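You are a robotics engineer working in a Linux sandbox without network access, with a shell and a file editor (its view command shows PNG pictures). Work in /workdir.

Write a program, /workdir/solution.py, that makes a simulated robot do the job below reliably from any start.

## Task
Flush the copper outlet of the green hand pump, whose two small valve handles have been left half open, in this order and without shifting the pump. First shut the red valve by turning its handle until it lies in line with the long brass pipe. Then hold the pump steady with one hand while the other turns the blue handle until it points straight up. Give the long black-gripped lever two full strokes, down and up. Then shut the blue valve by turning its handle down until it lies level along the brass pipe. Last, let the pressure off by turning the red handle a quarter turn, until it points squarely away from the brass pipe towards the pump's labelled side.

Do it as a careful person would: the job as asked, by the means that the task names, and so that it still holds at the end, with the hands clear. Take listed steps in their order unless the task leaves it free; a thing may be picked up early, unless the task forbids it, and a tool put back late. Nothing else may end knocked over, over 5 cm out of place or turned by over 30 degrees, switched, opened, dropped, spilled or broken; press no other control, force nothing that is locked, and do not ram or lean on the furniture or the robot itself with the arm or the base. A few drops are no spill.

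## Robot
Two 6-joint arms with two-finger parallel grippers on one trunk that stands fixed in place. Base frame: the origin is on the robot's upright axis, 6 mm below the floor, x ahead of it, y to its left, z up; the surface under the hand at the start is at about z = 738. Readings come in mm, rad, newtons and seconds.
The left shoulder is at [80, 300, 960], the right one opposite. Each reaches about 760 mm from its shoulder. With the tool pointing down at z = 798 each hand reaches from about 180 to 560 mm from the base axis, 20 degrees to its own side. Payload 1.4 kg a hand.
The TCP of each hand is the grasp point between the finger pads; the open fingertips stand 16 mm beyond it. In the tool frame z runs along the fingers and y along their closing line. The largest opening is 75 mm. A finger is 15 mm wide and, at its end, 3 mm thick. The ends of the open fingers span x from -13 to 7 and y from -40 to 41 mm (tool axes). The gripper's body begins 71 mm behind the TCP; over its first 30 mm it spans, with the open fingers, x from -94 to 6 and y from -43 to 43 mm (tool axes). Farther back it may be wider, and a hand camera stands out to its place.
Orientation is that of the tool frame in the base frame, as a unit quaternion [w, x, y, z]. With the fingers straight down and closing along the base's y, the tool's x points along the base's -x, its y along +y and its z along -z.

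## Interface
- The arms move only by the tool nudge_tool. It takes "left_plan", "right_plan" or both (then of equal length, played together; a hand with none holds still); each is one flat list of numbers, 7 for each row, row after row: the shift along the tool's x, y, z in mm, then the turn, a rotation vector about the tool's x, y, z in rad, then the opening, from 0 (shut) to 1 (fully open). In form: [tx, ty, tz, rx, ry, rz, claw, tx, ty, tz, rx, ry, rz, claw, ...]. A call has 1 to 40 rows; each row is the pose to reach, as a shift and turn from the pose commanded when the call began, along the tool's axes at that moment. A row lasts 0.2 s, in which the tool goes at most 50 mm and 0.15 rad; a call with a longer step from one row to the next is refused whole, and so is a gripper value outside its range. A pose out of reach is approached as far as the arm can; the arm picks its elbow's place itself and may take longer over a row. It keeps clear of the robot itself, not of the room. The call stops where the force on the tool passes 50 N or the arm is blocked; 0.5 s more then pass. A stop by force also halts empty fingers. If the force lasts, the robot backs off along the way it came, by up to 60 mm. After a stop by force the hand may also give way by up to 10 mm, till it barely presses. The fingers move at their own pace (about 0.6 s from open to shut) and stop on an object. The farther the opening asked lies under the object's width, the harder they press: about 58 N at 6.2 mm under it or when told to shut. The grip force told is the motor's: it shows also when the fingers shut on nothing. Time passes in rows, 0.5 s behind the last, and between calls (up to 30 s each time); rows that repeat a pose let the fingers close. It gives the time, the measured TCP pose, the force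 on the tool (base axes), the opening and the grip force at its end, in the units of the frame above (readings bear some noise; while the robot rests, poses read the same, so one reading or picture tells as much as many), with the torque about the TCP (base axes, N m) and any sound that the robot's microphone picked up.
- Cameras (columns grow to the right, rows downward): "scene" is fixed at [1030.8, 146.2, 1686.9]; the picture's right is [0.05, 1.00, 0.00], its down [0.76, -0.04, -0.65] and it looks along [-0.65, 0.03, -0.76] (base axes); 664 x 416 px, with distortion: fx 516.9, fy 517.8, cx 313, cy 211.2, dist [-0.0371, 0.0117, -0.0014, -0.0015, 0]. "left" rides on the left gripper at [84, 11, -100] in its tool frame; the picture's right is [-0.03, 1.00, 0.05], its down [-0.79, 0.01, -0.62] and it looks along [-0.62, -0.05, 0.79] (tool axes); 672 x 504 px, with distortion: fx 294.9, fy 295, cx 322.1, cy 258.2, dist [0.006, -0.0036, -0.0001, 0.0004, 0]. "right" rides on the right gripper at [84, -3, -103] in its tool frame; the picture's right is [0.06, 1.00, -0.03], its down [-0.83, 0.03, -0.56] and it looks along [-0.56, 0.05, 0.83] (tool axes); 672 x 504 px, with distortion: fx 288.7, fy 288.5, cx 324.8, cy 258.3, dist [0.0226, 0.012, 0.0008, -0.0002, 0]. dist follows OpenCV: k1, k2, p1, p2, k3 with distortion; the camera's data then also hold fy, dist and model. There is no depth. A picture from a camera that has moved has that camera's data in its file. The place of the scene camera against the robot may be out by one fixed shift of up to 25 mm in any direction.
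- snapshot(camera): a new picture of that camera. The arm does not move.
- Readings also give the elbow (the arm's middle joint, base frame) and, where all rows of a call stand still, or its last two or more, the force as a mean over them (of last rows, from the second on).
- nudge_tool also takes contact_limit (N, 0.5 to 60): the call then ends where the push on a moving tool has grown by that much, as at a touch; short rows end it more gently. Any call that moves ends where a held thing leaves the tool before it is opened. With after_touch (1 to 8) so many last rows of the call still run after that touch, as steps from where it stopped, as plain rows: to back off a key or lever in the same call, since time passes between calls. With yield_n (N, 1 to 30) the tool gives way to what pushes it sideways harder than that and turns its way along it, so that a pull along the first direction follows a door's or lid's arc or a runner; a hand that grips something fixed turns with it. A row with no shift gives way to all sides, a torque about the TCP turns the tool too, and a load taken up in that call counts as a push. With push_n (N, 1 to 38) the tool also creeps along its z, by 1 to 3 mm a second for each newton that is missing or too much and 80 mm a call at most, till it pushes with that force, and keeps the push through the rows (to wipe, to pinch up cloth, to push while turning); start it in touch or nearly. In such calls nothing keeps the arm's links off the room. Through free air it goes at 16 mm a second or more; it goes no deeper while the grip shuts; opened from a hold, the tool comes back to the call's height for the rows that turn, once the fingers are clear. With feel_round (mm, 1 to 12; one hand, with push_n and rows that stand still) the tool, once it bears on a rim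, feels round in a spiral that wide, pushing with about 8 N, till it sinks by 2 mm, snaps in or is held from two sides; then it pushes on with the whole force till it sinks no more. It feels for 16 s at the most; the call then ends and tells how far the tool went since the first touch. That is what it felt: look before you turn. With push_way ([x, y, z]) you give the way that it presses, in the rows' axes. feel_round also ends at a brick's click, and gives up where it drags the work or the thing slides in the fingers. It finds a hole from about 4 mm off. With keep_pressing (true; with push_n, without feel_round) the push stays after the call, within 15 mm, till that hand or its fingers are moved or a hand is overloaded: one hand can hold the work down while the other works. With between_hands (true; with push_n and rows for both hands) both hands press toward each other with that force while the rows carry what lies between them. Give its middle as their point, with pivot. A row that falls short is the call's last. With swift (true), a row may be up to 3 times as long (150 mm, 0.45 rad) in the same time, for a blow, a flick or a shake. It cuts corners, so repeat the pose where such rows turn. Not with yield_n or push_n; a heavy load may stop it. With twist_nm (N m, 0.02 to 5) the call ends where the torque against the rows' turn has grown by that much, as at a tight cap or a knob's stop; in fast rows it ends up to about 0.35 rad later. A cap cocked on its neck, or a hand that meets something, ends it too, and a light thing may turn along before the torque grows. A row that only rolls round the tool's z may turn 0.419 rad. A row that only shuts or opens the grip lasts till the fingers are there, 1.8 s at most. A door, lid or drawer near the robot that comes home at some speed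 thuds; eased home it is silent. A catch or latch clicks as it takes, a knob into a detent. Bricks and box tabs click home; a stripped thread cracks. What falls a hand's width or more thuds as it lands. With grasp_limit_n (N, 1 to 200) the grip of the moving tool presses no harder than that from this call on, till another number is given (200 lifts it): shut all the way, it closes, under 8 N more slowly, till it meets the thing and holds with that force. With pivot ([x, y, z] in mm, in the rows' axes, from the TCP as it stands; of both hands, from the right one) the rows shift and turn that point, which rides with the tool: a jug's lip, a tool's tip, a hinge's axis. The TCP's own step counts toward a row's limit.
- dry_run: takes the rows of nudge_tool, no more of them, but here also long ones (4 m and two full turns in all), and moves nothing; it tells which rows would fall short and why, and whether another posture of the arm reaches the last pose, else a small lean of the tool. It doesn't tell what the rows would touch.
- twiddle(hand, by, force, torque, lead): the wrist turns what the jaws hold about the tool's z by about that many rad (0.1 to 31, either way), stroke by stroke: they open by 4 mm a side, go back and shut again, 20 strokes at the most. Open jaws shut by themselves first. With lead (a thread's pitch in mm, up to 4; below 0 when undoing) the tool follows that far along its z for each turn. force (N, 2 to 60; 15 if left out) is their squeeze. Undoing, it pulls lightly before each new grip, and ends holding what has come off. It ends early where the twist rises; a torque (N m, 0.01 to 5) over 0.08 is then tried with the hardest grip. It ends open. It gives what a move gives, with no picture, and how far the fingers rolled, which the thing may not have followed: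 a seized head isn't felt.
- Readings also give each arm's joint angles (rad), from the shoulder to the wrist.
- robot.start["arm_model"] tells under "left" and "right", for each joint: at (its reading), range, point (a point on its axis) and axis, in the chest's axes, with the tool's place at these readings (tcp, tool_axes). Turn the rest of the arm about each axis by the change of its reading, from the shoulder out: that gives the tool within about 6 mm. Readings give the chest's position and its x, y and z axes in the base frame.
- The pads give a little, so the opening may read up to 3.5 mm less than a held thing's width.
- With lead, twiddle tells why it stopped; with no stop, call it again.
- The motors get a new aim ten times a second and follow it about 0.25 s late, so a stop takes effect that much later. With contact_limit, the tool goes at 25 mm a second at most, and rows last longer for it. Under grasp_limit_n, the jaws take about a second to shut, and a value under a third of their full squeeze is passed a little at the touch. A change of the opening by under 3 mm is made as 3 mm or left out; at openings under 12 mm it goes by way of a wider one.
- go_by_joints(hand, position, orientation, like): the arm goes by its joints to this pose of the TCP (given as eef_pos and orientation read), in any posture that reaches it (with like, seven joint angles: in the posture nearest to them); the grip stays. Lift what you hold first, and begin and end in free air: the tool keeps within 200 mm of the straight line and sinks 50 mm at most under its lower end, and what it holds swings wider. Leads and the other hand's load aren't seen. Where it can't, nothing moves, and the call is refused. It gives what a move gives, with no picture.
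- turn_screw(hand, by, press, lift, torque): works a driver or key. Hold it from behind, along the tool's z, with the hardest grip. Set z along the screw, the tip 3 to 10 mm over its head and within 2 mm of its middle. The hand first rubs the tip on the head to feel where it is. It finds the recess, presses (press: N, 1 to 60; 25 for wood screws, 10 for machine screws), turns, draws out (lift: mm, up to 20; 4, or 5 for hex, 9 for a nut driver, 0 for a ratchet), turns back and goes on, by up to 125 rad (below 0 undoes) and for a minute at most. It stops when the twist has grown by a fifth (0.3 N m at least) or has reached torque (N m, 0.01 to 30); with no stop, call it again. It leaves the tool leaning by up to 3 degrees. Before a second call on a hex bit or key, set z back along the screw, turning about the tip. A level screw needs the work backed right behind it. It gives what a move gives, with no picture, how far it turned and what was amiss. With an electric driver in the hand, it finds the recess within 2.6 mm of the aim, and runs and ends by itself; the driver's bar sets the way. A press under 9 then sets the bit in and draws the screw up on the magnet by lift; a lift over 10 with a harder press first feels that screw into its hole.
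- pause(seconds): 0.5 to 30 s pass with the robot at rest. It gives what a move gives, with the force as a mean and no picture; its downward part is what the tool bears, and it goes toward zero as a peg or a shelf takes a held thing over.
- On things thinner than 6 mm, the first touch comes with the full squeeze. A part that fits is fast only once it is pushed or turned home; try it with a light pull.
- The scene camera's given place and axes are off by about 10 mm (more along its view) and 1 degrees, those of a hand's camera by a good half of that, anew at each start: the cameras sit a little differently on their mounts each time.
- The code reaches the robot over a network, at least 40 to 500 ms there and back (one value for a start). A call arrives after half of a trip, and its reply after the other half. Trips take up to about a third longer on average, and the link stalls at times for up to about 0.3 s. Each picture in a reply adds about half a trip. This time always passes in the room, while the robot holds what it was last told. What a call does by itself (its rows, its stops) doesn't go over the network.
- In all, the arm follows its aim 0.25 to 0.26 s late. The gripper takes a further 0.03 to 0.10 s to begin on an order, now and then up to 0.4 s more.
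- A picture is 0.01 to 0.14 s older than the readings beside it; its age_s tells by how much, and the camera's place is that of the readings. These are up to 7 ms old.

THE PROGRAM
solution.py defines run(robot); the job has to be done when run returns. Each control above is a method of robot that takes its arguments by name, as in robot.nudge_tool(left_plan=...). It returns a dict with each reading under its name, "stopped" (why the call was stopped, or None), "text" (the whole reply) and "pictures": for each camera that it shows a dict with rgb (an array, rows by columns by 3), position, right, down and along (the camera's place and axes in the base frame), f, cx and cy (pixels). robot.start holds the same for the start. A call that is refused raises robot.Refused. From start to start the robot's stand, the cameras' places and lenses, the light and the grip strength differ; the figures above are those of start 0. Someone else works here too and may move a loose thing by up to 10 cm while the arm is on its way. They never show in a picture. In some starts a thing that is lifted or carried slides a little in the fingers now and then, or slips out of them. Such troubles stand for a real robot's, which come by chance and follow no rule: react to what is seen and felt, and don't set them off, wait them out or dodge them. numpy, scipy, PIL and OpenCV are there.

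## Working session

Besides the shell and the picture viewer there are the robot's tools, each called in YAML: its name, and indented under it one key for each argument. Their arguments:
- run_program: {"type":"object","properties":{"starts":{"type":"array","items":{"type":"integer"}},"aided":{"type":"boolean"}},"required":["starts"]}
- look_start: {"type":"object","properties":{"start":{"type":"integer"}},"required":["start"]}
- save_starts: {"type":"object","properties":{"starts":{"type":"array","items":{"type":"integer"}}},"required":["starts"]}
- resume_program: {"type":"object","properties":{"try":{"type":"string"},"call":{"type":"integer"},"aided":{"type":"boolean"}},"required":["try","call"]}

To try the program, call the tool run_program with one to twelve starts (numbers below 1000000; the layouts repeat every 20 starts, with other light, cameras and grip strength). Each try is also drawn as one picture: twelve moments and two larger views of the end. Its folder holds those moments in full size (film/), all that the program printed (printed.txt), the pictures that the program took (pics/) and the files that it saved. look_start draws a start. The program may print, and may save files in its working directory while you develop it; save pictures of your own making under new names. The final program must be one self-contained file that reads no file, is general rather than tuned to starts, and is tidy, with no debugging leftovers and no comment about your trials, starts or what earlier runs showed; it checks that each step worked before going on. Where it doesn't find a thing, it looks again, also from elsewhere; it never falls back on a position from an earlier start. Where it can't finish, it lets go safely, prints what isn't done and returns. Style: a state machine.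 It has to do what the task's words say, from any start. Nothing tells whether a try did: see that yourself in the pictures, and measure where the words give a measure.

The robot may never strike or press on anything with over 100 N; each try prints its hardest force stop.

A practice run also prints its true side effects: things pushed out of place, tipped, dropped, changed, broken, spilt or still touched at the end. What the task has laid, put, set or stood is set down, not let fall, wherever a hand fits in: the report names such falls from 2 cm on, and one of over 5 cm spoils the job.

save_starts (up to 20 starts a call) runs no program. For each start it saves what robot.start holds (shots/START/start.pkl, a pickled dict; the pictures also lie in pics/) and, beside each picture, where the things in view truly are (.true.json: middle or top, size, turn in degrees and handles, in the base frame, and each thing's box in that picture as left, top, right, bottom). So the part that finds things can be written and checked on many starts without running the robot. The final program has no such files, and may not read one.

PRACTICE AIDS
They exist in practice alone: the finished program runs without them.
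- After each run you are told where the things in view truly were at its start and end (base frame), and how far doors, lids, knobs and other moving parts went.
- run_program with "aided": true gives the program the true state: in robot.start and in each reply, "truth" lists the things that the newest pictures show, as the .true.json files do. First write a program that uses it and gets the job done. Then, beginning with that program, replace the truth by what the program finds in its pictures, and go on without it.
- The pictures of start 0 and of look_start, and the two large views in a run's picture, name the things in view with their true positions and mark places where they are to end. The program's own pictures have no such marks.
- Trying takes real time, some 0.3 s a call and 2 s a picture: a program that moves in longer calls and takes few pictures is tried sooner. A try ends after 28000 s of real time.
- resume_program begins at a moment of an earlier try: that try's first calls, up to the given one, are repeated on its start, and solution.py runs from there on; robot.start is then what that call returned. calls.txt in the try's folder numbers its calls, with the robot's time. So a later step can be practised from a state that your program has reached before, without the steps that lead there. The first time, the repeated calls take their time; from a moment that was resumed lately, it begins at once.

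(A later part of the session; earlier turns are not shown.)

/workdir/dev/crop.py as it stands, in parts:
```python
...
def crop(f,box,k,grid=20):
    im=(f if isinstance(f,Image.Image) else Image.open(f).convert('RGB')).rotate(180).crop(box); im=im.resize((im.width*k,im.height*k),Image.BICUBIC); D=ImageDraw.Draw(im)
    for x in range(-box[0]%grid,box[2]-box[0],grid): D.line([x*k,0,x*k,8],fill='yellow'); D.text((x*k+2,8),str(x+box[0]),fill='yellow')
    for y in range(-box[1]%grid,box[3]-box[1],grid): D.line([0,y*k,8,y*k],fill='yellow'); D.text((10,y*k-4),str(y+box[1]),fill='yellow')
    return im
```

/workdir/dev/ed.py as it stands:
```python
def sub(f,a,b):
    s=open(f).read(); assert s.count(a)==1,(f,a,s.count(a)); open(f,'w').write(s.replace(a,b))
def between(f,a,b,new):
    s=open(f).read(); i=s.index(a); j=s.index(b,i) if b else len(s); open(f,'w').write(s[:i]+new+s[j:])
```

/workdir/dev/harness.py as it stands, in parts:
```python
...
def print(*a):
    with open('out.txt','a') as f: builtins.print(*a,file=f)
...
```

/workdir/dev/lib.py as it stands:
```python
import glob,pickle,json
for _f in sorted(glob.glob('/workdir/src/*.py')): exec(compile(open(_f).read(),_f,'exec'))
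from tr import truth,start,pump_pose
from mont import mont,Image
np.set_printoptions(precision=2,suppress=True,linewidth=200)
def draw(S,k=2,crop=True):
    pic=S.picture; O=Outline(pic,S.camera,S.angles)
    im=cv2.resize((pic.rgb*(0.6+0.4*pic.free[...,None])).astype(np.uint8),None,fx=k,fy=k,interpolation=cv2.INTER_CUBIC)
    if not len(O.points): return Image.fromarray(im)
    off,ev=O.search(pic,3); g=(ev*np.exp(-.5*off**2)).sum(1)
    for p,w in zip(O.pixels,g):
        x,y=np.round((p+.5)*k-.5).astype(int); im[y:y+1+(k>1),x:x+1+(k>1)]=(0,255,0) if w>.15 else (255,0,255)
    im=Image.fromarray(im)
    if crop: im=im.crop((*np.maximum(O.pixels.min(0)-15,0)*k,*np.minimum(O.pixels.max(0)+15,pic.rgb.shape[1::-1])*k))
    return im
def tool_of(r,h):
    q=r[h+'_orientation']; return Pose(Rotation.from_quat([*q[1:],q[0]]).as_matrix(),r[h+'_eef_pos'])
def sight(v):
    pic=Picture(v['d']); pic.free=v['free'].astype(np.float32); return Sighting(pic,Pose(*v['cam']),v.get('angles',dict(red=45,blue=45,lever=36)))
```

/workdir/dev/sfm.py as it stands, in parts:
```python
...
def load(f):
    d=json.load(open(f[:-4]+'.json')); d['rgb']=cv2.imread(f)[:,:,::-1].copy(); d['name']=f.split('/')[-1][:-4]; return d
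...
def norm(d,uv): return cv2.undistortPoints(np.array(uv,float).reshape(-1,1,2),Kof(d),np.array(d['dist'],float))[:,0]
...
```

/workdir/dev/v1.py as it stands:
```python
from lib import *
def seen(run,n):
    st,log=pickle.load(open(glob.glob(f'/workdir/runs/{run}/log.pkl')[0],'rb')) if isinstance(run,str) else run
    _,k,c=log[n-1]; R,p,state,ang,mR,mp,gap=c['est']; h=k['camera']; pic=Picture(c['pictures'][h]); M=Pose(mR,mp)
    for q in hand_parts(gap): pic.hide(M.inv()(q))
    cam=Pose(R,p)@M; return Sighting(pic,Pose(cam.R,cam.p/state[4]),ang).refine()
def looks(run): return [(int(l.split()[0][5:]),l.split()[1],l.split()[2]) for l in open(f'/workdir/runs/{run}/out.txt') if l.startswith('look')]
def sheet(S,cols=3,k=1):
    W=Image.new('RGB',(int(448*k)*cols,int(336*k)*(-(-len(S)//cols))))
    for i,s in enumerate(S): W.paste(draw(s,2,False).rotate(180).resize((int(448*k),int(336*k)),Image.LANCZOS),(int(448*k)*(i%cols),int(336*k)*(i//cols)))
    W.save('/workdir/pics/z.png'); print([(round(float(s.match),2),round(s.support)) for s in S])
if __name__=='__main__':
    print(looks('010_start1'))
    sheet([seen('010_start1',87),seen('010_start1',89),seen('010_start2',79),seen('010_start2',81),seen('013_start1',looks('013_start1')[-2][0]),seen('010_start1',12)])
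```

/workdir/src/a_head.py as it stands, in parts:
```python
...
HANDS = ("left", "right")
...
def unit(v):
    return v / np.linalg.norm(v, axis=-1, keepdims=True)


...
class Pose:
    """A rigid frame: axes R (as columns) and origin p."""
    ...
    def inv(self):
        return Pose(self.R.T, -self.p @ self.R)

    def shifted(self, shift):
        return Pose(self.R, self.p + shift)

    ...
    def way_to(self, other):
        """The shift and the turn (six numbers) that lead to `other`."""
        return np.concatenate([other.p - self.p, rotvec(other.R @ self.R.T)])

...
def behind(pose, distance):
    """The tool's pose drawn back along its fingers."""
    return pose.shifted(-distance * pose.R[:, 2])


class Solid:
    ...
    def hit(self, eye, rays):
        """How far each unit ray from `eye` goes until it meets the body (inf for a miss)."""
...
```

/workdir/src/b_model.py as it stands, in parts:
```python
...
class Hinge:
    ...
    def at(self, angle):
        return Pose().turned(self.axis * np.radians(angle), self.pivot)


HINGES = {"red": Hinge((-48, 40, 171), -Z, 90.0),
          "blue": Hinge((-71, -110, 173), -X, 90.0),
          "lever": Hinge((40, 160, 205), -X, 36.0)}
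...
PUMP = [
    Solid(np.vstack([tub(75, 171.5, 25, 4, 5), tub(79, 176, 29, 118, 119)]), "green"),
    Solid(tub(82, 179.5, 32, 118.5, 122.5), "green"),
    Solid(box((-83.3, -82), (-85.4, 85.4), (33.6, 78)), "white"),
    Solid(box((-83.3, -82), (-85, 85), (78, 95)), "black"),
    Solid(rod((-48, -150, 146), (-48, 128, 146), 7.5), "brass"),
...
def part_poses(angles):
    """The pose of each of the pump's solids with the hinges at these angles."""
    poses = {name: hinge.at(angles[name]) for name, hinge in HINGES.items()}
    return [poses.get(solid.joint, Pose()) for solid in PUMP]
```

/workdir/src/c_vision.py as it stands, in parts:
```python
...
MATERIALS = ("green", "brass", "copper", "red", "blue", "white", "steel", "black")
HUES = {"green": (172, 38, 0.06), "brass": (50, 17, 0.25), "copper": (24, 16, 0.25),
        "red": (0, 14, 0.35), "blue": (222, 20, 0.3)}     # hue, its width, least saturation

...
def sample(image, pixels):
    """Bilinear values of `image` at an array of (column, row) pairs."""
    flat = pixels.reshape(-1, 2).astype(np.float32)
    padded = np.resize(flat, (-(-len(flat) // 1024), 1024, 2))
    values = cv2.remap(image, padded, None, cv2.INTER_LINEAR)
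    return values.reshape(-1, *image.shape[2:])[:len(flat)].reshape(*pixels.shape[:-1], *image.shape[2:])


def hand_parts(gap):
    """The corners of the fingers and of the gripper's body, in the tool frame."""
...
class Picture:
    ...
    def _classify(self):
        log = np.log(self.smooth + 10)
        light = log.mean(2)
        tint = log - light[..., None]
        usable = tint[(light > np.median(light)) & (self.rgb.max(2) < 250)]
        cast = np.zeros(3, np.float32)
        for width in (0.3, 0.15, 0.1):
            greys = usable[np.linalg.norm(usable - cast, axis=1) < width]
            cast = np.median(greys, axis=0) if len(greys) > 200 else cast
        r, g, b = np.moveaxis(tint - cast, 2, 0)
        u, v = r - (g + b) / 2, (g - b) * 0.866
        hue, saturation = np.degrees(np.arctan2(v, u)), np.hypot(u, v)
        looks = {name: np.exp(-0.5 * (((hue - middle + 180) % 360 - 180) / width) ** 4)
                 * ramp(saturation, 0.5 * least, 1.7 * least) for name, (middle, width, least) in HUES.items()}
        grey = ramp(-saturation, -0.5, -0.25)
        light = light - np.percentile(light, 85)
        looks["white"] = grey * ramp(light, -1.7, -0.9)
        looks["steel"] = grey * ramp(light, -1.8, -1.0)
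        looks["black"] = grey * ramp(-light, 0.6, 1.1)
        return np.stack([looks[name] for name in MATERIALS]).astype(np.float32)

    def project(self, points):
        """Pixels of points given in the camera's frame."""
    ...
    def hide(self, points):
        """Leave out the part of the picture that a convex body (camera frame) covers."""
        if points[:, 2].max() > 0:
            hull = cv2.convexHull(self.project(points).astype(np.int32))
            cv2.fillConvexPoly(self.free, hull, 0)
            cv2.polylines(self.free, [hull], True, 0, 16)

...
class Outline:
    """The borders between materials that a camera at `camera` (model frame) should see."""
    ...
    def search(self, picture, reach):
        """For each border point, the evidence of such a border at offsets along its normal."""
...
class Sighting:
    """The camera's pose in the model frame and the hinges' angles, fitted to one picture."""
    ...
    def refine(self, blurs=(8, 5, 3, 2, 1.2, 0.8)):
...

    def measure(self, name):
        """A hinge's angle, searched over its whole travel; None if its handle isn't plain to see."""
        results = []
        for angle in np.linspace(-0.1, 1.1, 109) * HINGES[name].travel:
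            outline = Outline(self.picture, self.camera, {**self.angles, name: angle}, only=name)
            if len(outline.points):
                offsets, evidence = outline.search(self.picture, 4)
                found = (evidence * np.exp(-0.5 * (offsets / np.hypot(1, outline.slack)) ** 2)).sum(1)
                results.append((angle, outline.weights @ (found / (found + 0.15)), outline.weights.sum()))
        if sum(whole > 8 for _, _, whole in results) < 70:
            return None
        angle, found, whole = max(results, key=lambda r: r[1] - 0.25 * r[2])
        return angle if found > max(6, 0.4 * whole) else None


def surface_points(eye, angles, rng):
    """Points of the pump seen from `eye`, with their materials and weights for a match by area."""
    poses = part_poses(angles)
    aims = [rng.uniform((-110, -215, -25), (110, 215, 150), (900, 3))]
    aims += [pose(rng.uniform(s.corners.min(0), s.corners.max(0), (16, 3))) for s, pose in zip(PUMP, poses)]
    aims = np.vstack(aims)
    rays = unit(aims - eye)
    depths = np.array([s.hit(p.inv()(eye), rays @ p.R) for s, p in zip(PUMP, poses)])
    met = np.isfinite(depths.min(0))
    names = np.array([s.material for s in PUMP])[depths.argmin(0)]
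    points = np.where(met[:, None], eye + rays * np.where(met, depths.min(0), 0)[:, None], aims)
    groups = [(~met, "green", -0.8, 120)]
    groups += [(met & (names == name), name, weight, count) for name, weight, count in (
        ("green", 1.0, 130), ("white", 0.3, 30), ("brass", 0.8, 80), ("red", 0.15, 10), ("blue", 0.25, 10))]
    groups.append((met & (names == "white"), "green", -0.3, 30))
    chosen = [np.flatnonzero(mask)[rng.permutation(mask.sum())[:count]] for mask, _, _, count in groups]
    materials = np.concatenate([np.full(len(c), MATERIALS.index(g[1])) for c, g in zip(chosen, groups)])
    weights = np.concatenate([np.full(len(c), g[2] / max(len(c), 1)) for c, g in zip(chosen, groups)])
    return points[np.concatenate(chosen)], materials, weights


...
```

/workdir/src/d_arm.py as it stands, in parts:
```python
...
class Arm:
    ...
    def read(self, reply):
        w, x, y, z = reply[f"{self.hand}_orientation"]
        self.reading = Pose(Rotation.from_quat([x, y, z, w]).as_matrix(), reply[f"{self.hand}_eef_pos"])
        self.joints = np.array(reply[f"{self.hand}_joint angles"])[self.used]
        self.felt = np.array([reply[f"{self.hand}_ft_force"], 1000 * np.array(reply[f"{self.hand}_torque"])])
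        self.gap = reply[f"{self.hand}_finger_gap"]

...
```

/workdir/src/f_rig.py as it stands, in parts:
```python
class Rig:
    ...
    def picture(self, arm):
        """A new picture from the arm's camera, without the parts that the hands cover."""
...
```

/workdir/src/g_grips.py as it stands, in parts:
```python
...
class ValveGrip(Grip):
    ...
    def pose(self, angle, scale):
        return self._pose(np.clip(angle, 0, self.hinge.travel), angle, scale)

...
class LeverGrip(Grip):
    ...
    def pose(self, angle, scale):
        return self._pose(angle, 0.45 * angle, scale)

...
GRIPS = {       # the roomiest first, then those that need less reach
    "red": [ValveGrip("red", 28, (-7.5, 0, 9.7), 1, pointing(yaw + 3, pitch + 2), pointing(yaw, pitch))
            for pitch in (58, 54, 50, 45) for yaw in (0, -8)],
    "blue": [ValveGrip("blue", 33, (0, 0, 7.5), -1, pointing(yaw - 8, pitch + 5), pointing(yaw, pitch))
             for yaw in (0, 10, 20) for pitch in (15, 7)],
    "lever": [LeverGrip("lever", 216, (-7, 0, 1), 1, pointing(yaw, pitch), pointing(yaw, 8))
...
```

View /workdir/pics/z.png

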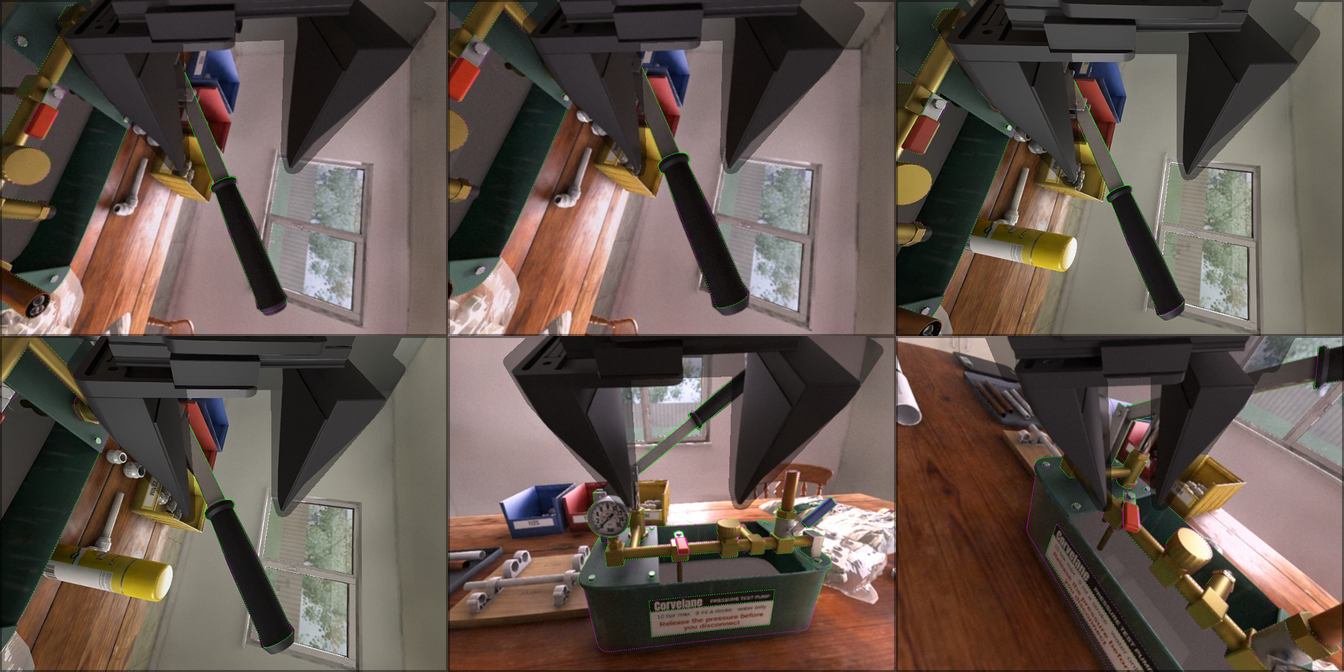

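```bash
cd /workdir/dev && cat > v2.py <<'E'
from v1 import *
def scan(S,name):
    R=[]
    for angle in np.linspace(-0.1, 1.1, 109) * HINGES[name].travel:
        o = Outline(S.picture, S.camera, {**S.angles, name: angle}, only=name)
        if len(o.points):
            off,ev = o.search(S.picture, 4); f=(ev*np.exp(-.5*(off/np.hypot(1,o.slack))**2)).sum(1); R.append((angle,o.weights@(f/(f+.15)),o.weights.sum()))
    return np.array(R)
if __name__=='__main__':
  S=seen('013_start1',looks('013_start1')[-2][0]); R=scan(S,'red'); print(R[::9].T.round(0),(R[:,2]>8).sum())
  rng=np.random.default_rng(0); F=[]
  for run in ('010_start0','010_start1','010_start2'):
    D=pickle.load(open(f'/workdir/runs/{run}/log.pkl','rb'))
    for n,h,m in looks(run):
        S=seen(D,n)
        for k in range(4):
            d=rng.uniform(12,100); t=rng.uniform(0,6.3); cam=S.camera.shifted((d*np.cos(t),d*np.sin(t),0)); Q=Sighting(S.picture,cam,S.angles).refine()
            e=np.linalg.norm(Q.camera.p-S.camera.p); w=cam.way_to(Q.camera)
            if e>6: F.append((Q.match,Q.support,np.linalg.norm(w[:3]),np.degrees(np.linalg.norm(w[3:])),d,e,S.match))
  F=np.array(F); print(len(F),np.percentile(F[:,0],[50,90,97,100])); print(F[np.argsort(-F[:,0])[:8]])
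  S=seen('010_start2',79); st,log=pickle.load(open('/workdir/runs/010_start2/log.pkl','rb')); M=Pose(*log[78][2]['est'][4:6]); print(S.picture.focal)
  for f in (275,315,355):
    pic=S.picture; pic.focal=np.array([f,f]); pic.free[3:-3,3:-3]=1
    for q in hand_parts(75): pic.hide(M.inv()(q))
    out=[]
    for a,d in ((36,51),(36,87),(36,120),(36,150),(36,180),(25,120)):
        O=Outline(pic,behind(GRIPS['lever'][0].pose(a,1),d)@M,S.angles); out.append(round(O.weights[O.joints==''].sum()))
    print(f,out)
E
OMP_NUM_THREADS=1 python v2.py
```

```text
[[-9.  0.  9. 18. 27. 36. 45. 54. 63. 72. 81. 90. 99.]
 [10. 10. 10. 10. 10.  9.  9.  9.  9.  9. 10. 14.  9.]
 [47. 48. 51. 48. 48. 48. 47. 45. 44. 41. 39. 37. 37.]] 109
232 [0.14 0.22 0.31 0.65]
[[  0.65 211.92  33.34   3.17  26.5   11.27   0.65]
 [  0.54 206.86  61.79   4.26  55.99  16.72   0.56]
 [  0.48 187.67  53.03   6.1   43.88  19.71   0.6 ]
 [  0.43 187.52  55.11   6.4   50.75  24.92   0.56]
 [  0.4  289.3   25.28   1.29  37.88  13.79   0.52]
 [  0.38 261.19  22.68   3.45  12.88  11.81   0.57]
 [  0.36 192.03  22.03   5.41  32.3   34.14   0.62]
 [  0.3  161.06  54.37  10.55  37.38  41.07   0.59]]
[315.9 316.2]
275 [159, 282, 416, 520, 623, 538]
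315 [92, 176, 286, 378, 484, 407]
355 [64, 108, 189, 307, 375, 307]
```

```bash
cd /workdir/dev && cat > v3.py <<'E'
from v1 import *
W=Image.new('RGB',(1200,600))
for i,(run,n) in enumerate([('013_start1',-2),('013_start1',-1),('010_start2',-1),('010_start1',6)]):
    S=seen(run,looks(run)[n][0]); a=90 if n<0 else 0; S.angles['red']=a
    c=S.picture.project(S.camera.inv()(HINGES['red'].at(a)([-48,15,171]))).astype(int); b=(c[0]-37,c[1]-37,c[0]+38,c[1]+38)
    W.paste(draw(S,4,False).crop(tuple(4*v for v in b)).rotate(180),(300*i,0))
    W.paste(Image.fromarray((S.picture.looks[3]*255).astype(np.uint8)).crop(b).resize((300,300)).rotate(180),(300*i,300))
W.save('/workdir/pics/z.png')
E
OMP_NUM_THREADS=1 python v3.py
```

```text
(no output)
```

View /workdir/pics/z.png

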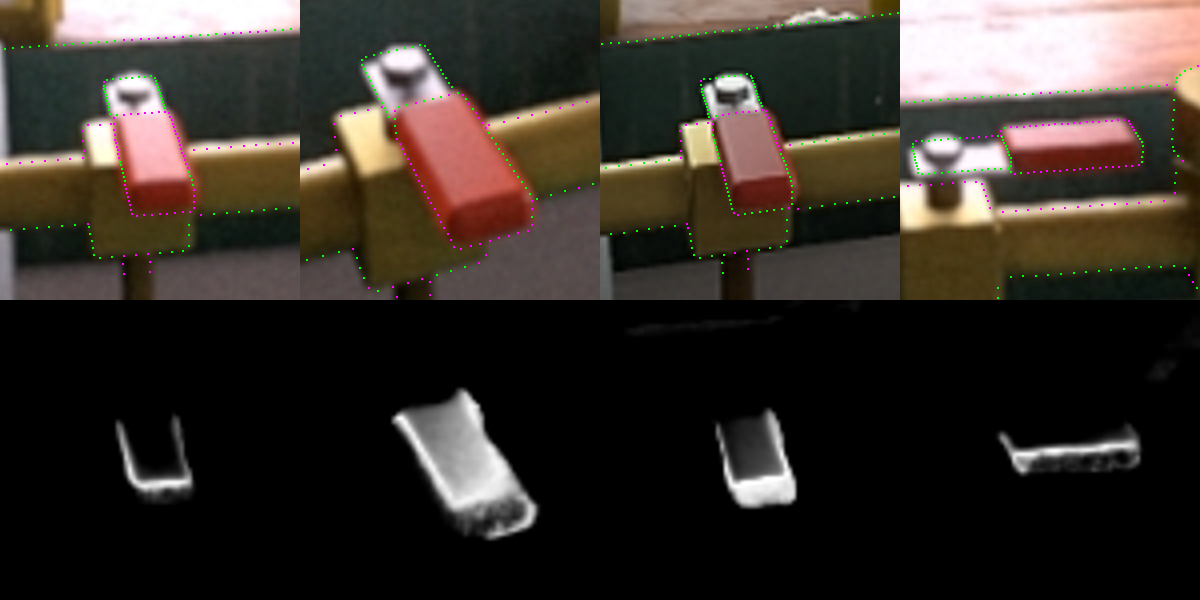

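```bash
cd /workdir/dev && cat > v4.py <<'E'
from v1 import *
import sys,inspect
def huesat(pic):
    src=open('/workdir/src/c_vision.py').read(); a=src.index('        log = np.log(self.smooth'); b=src.index('        looks = {name')
    import textwrap; L={'self':pic,'np':np}; exec(textwrap.dedent(src[a:b]),L); return L['hue'],L['saturation'],L['cast']
for run in sys.argv[1:]:
    D=pickle.load(open(f'/workdir/runs/{run}/log.pkl','rb')); A={}; C={}
    for n,h,m in looks(run):
        if m=='NONE': continue
        S=seen(D,n); H,Sa,cast=huesat(S.picture); C.setdefault(h,[]).append(cast)
        poses=part_poses(S.angles); rng=np.random.default_rng(0); eye=S.camera.p
        aims=np.vstack([p(s.middle+(rng.uniform(s.corners.min(0),s.corners.max(0),(60,3))-s.middle)*.8) for s,p in zip(PUMP,poses)]); rays=unit(aims-eye)
        d=np.array([s.hit(p.inv()(eye),rays@p.R) for s,p in zip(PUMP,poses)]); px=S.picture.project(S.camera.inv()(aims)); ok=np.isfinite(d.min(0))&(sample(S.picture.free,px)>.99)
        names=np.array([s.material for s in PUMP])[d.argmin(0)]
        for mat in HUES:
            q=px[ok&(names==mat)].round().astype(int); A.setdefault((h,mat),[]).append(np.c_[(H[q[:,1],q[:,0]]-HUES[mat][0]+180)%360-180+HUES[mat][0],Sa[q[:,1],q[:,0]]])
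    for h in HANDS:
        print(run[4:],h[0],*['%s h%s s%s'%(m,np.percentile(np.vstack(A[h,m])[:,0],[10,50,90]).round().astype(int),np.percentile(np.vstack(A[h,m])[:,1],[10,50]).round(1)) for m in HUES])
E
OMP_NUM_THREADS=1 python v4.py 010_start0 010_start1 010_start2 | sed 's/  */ /g'
```

```text
start0 l green h[ 43 166 205] s[0.1 0.2] brass h[45 49 51] s[0.5 0.6] copper h[30 34 45] s[0.5 0.7] red h[ 3 10 12] s[0.4 0.8] blue h[223 225 226] s[0.6 0.6]
start0 r green h[ 38 161 190] s[0.1 0.2] brass h[45 48 50] s[0.5 0.6] copper h[28 32 43] s[0.4 0.6] red h[ 8 10 14] s[0.5 0.8] blue h[221 223 225] s[0.6 0.7]
start1 l green h[ 53 159 195] s[0. 0.2] brass h[49 52 58] s[0.4 0.7] copper h[34 39 54] s[0.5 0.8] red h[ 3 15 20] s[0.3 0.9] blue h[225 229 231] s[0.3 0.4]
start1 r green h[ 43 153 189] s[0. 0.3] brass h[49 52 57] s[0.5 0.7] copper h[31 35 48] s[0.5 0.7] red h[10 14 23] s[0.6 1.1] blue h[218 220 223] s[0.7 0.9]
start2 l green h[ 38 167 283] s[0. 0.2] brass h[44 47 49] s[0.4 0.6] copper h[27 31 41] s[0.5 0.7] red h[-5 6 9] s[0.3 0.9] blue h[222 224 225] s[0.6 0.7]
start2 r green h[ 30 163 274] s[0. 0.2] brass h[42 46 48] s[0.5 0.6] copper h[22 25 40] s[0.4 0.6] red h[-3 -1 3] s[0.6 0.8] blue h[217 218 222] s[0.7 0.8]
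```

```bash
cd /workdir && python - <<'E'
import sys; sys.path.insert(0,'dev')
from ed import *
sub('src/c_vision.py','''"copper": (24, 16, 0.25),
        "red": (0, 14, 0.35), "blue": (222, 20, 0.3)}''','''"copper": (32, 15, 0.25),
        "red": (7, 18, 0.2), "blue": (223, 20, 0.22)}''')
between('src/c_vision.py','    def measure(self, name):','def surface_points','''    def measure(self, name):
        """A hinge's angle, searched over its whole travel; None if its handle isn't plain to see."""
        results = [(0.0, 0.0, 1e3)]
        for angle in np.linspace(-0.1, 1.1, 109) * HINGES[name].travel:
            outline = Outline(self.picture, self.camera, {**self.angles, name: angle}, only=name)
            weights = outline.weights * (np.linalg.norm(outline.points - HINGES[name].pivot, axis=1) > 17)
            if weights.sum() > 8:
                offsets, evidence = outline.search(self.picture, 4)
                found = (evidence * np.exp(-0.5 * (offsets / np.hypot(1, outline.slack)) ** 2)).sum(1)
                results.append((angle, weights @ (found / (found + 0.15)), weights.sum()))
        angle, found, whole = max(results, key=lambda r: r[1] - 0.25 * r[2])
        return angle if len(results) > 55 and found > max(6, 0.38 * whole) else None


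''')
E
cd dev; cat > v5.py <<'E'
from v1 import *
import sys
def scan(S,name):
    R=[]
    for angle in np.linspace(-0.1, 1.1, 109) * HINGES[name].travel:
        o = Outline(S.picture, S.camera, {**S.angles, name: angle}, only=name); w=o.weights*(np.linalg.norm(o.points-HINGES[name].pivot,axis=1)>17)
        if w.sum()>8:
            off,ev = o.search(S.picture, 4); f=(ev*np.exp(-.5*(off/np.hypot(1,o.slack))**2)).sum(1); R.append((angle,w@(f/(f+.15)),w.sum()))
    return np.array(R)
for run in [d.split('/')[-1] for a in sys.argv[1:] for d in sorted(glob.glob(f'/workdir/runs/{a}*'))]:
    D=pickle.load(open(f'/workdir/runs/{run}/log.pkl','rb')); print(run,end=': ')
    for l in open(f'/workdir/runs/{run}/out.txt'):
        w=l.split()
        if l.startswith('look'): n=int(w[0][5:])
        if w and w[0]=='measure':
            S=seen(D,n); R=scan(S,w[1]); b=R[np.argmax(R[:,1]-.25*R[:,2])]; far=R[abs(R[:,0]-b[0])>.15*HINGES[w[1]].travel]
            print('%s%.0f %.2f/%.2f w%.0f n%d m%.2f'%(w[1][0],b[0],b[1]/b[2],(far[:,1]/far[:,2]).max(),b[2],len(R),S.match),end=' | ')
    print()
E
OMP_NUM_THREADS=1 python v5.py 010 013
```

```text
010_start0: r45 0.73/0.19 w23 n109 m0.50 | b45 0.79/0.02 w24 n109 m0.53 | l36 0.81/0.23 w106 n109 m0.53 | r0 0.71/0.19 w24 n109 m0.49 | b89 0.83/0.06 w24 n109 m0.52 | l36 0.81/0.18 w106 n109 m0.52 | b0 0.81/0.06 w28 n109 m0.52 | r89 0.75/0.05 w19 n109 m0.49 | 
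010_start1: r43 0.68/0.11 w27 n109 m0.49 | l36 0.80/0.24 w116 n109 m0.52 | b44 0.75/0.02 w27 n109 m0.52 | r1 0.51/0.22 w26 n109 m0.49 | b88 0.81/0.03 w29 n109 m0.51 | l36 0.80/0.23 w114 n109 m0.52 | b2 0.79/0.04 w33 n109 m0.52 | r89 0.59/0.06 w20 n109 m0.45 | r90 0.71/0.04 w30 n109 m0.50 | 
010_start2: r44 0.77/0.15 w25 n109 m0.55 | l36 0.78/0.16 w109 n109 m0.52 | b44 0.78/0.02 w25 n109 m0.52 | r-1 0.76/0.22 w24 n109 m0.55 | b89 0.77/0.04 w26 n109 m0.52 | l36 0.80/0.15 w104 n109 m0.52 | b0 0.78/0.05 w31 n109 m0.52 | r88 0.72/0.04 w20 n109 m0.55 | 
013_start1: r43 0.67/0.10 w27 n109 m0.49 | l36 0.80/0.23 w116 n109 m0.52 | b44 0.74/0.03 w27 n109 m0.52 | r0 0.49/0.20 w26 n109 m0.49 | r89 0.60/0.04 w21 n109 m0.49 | r90 0.70/0.04 w30 n109 m0.52 | 
```

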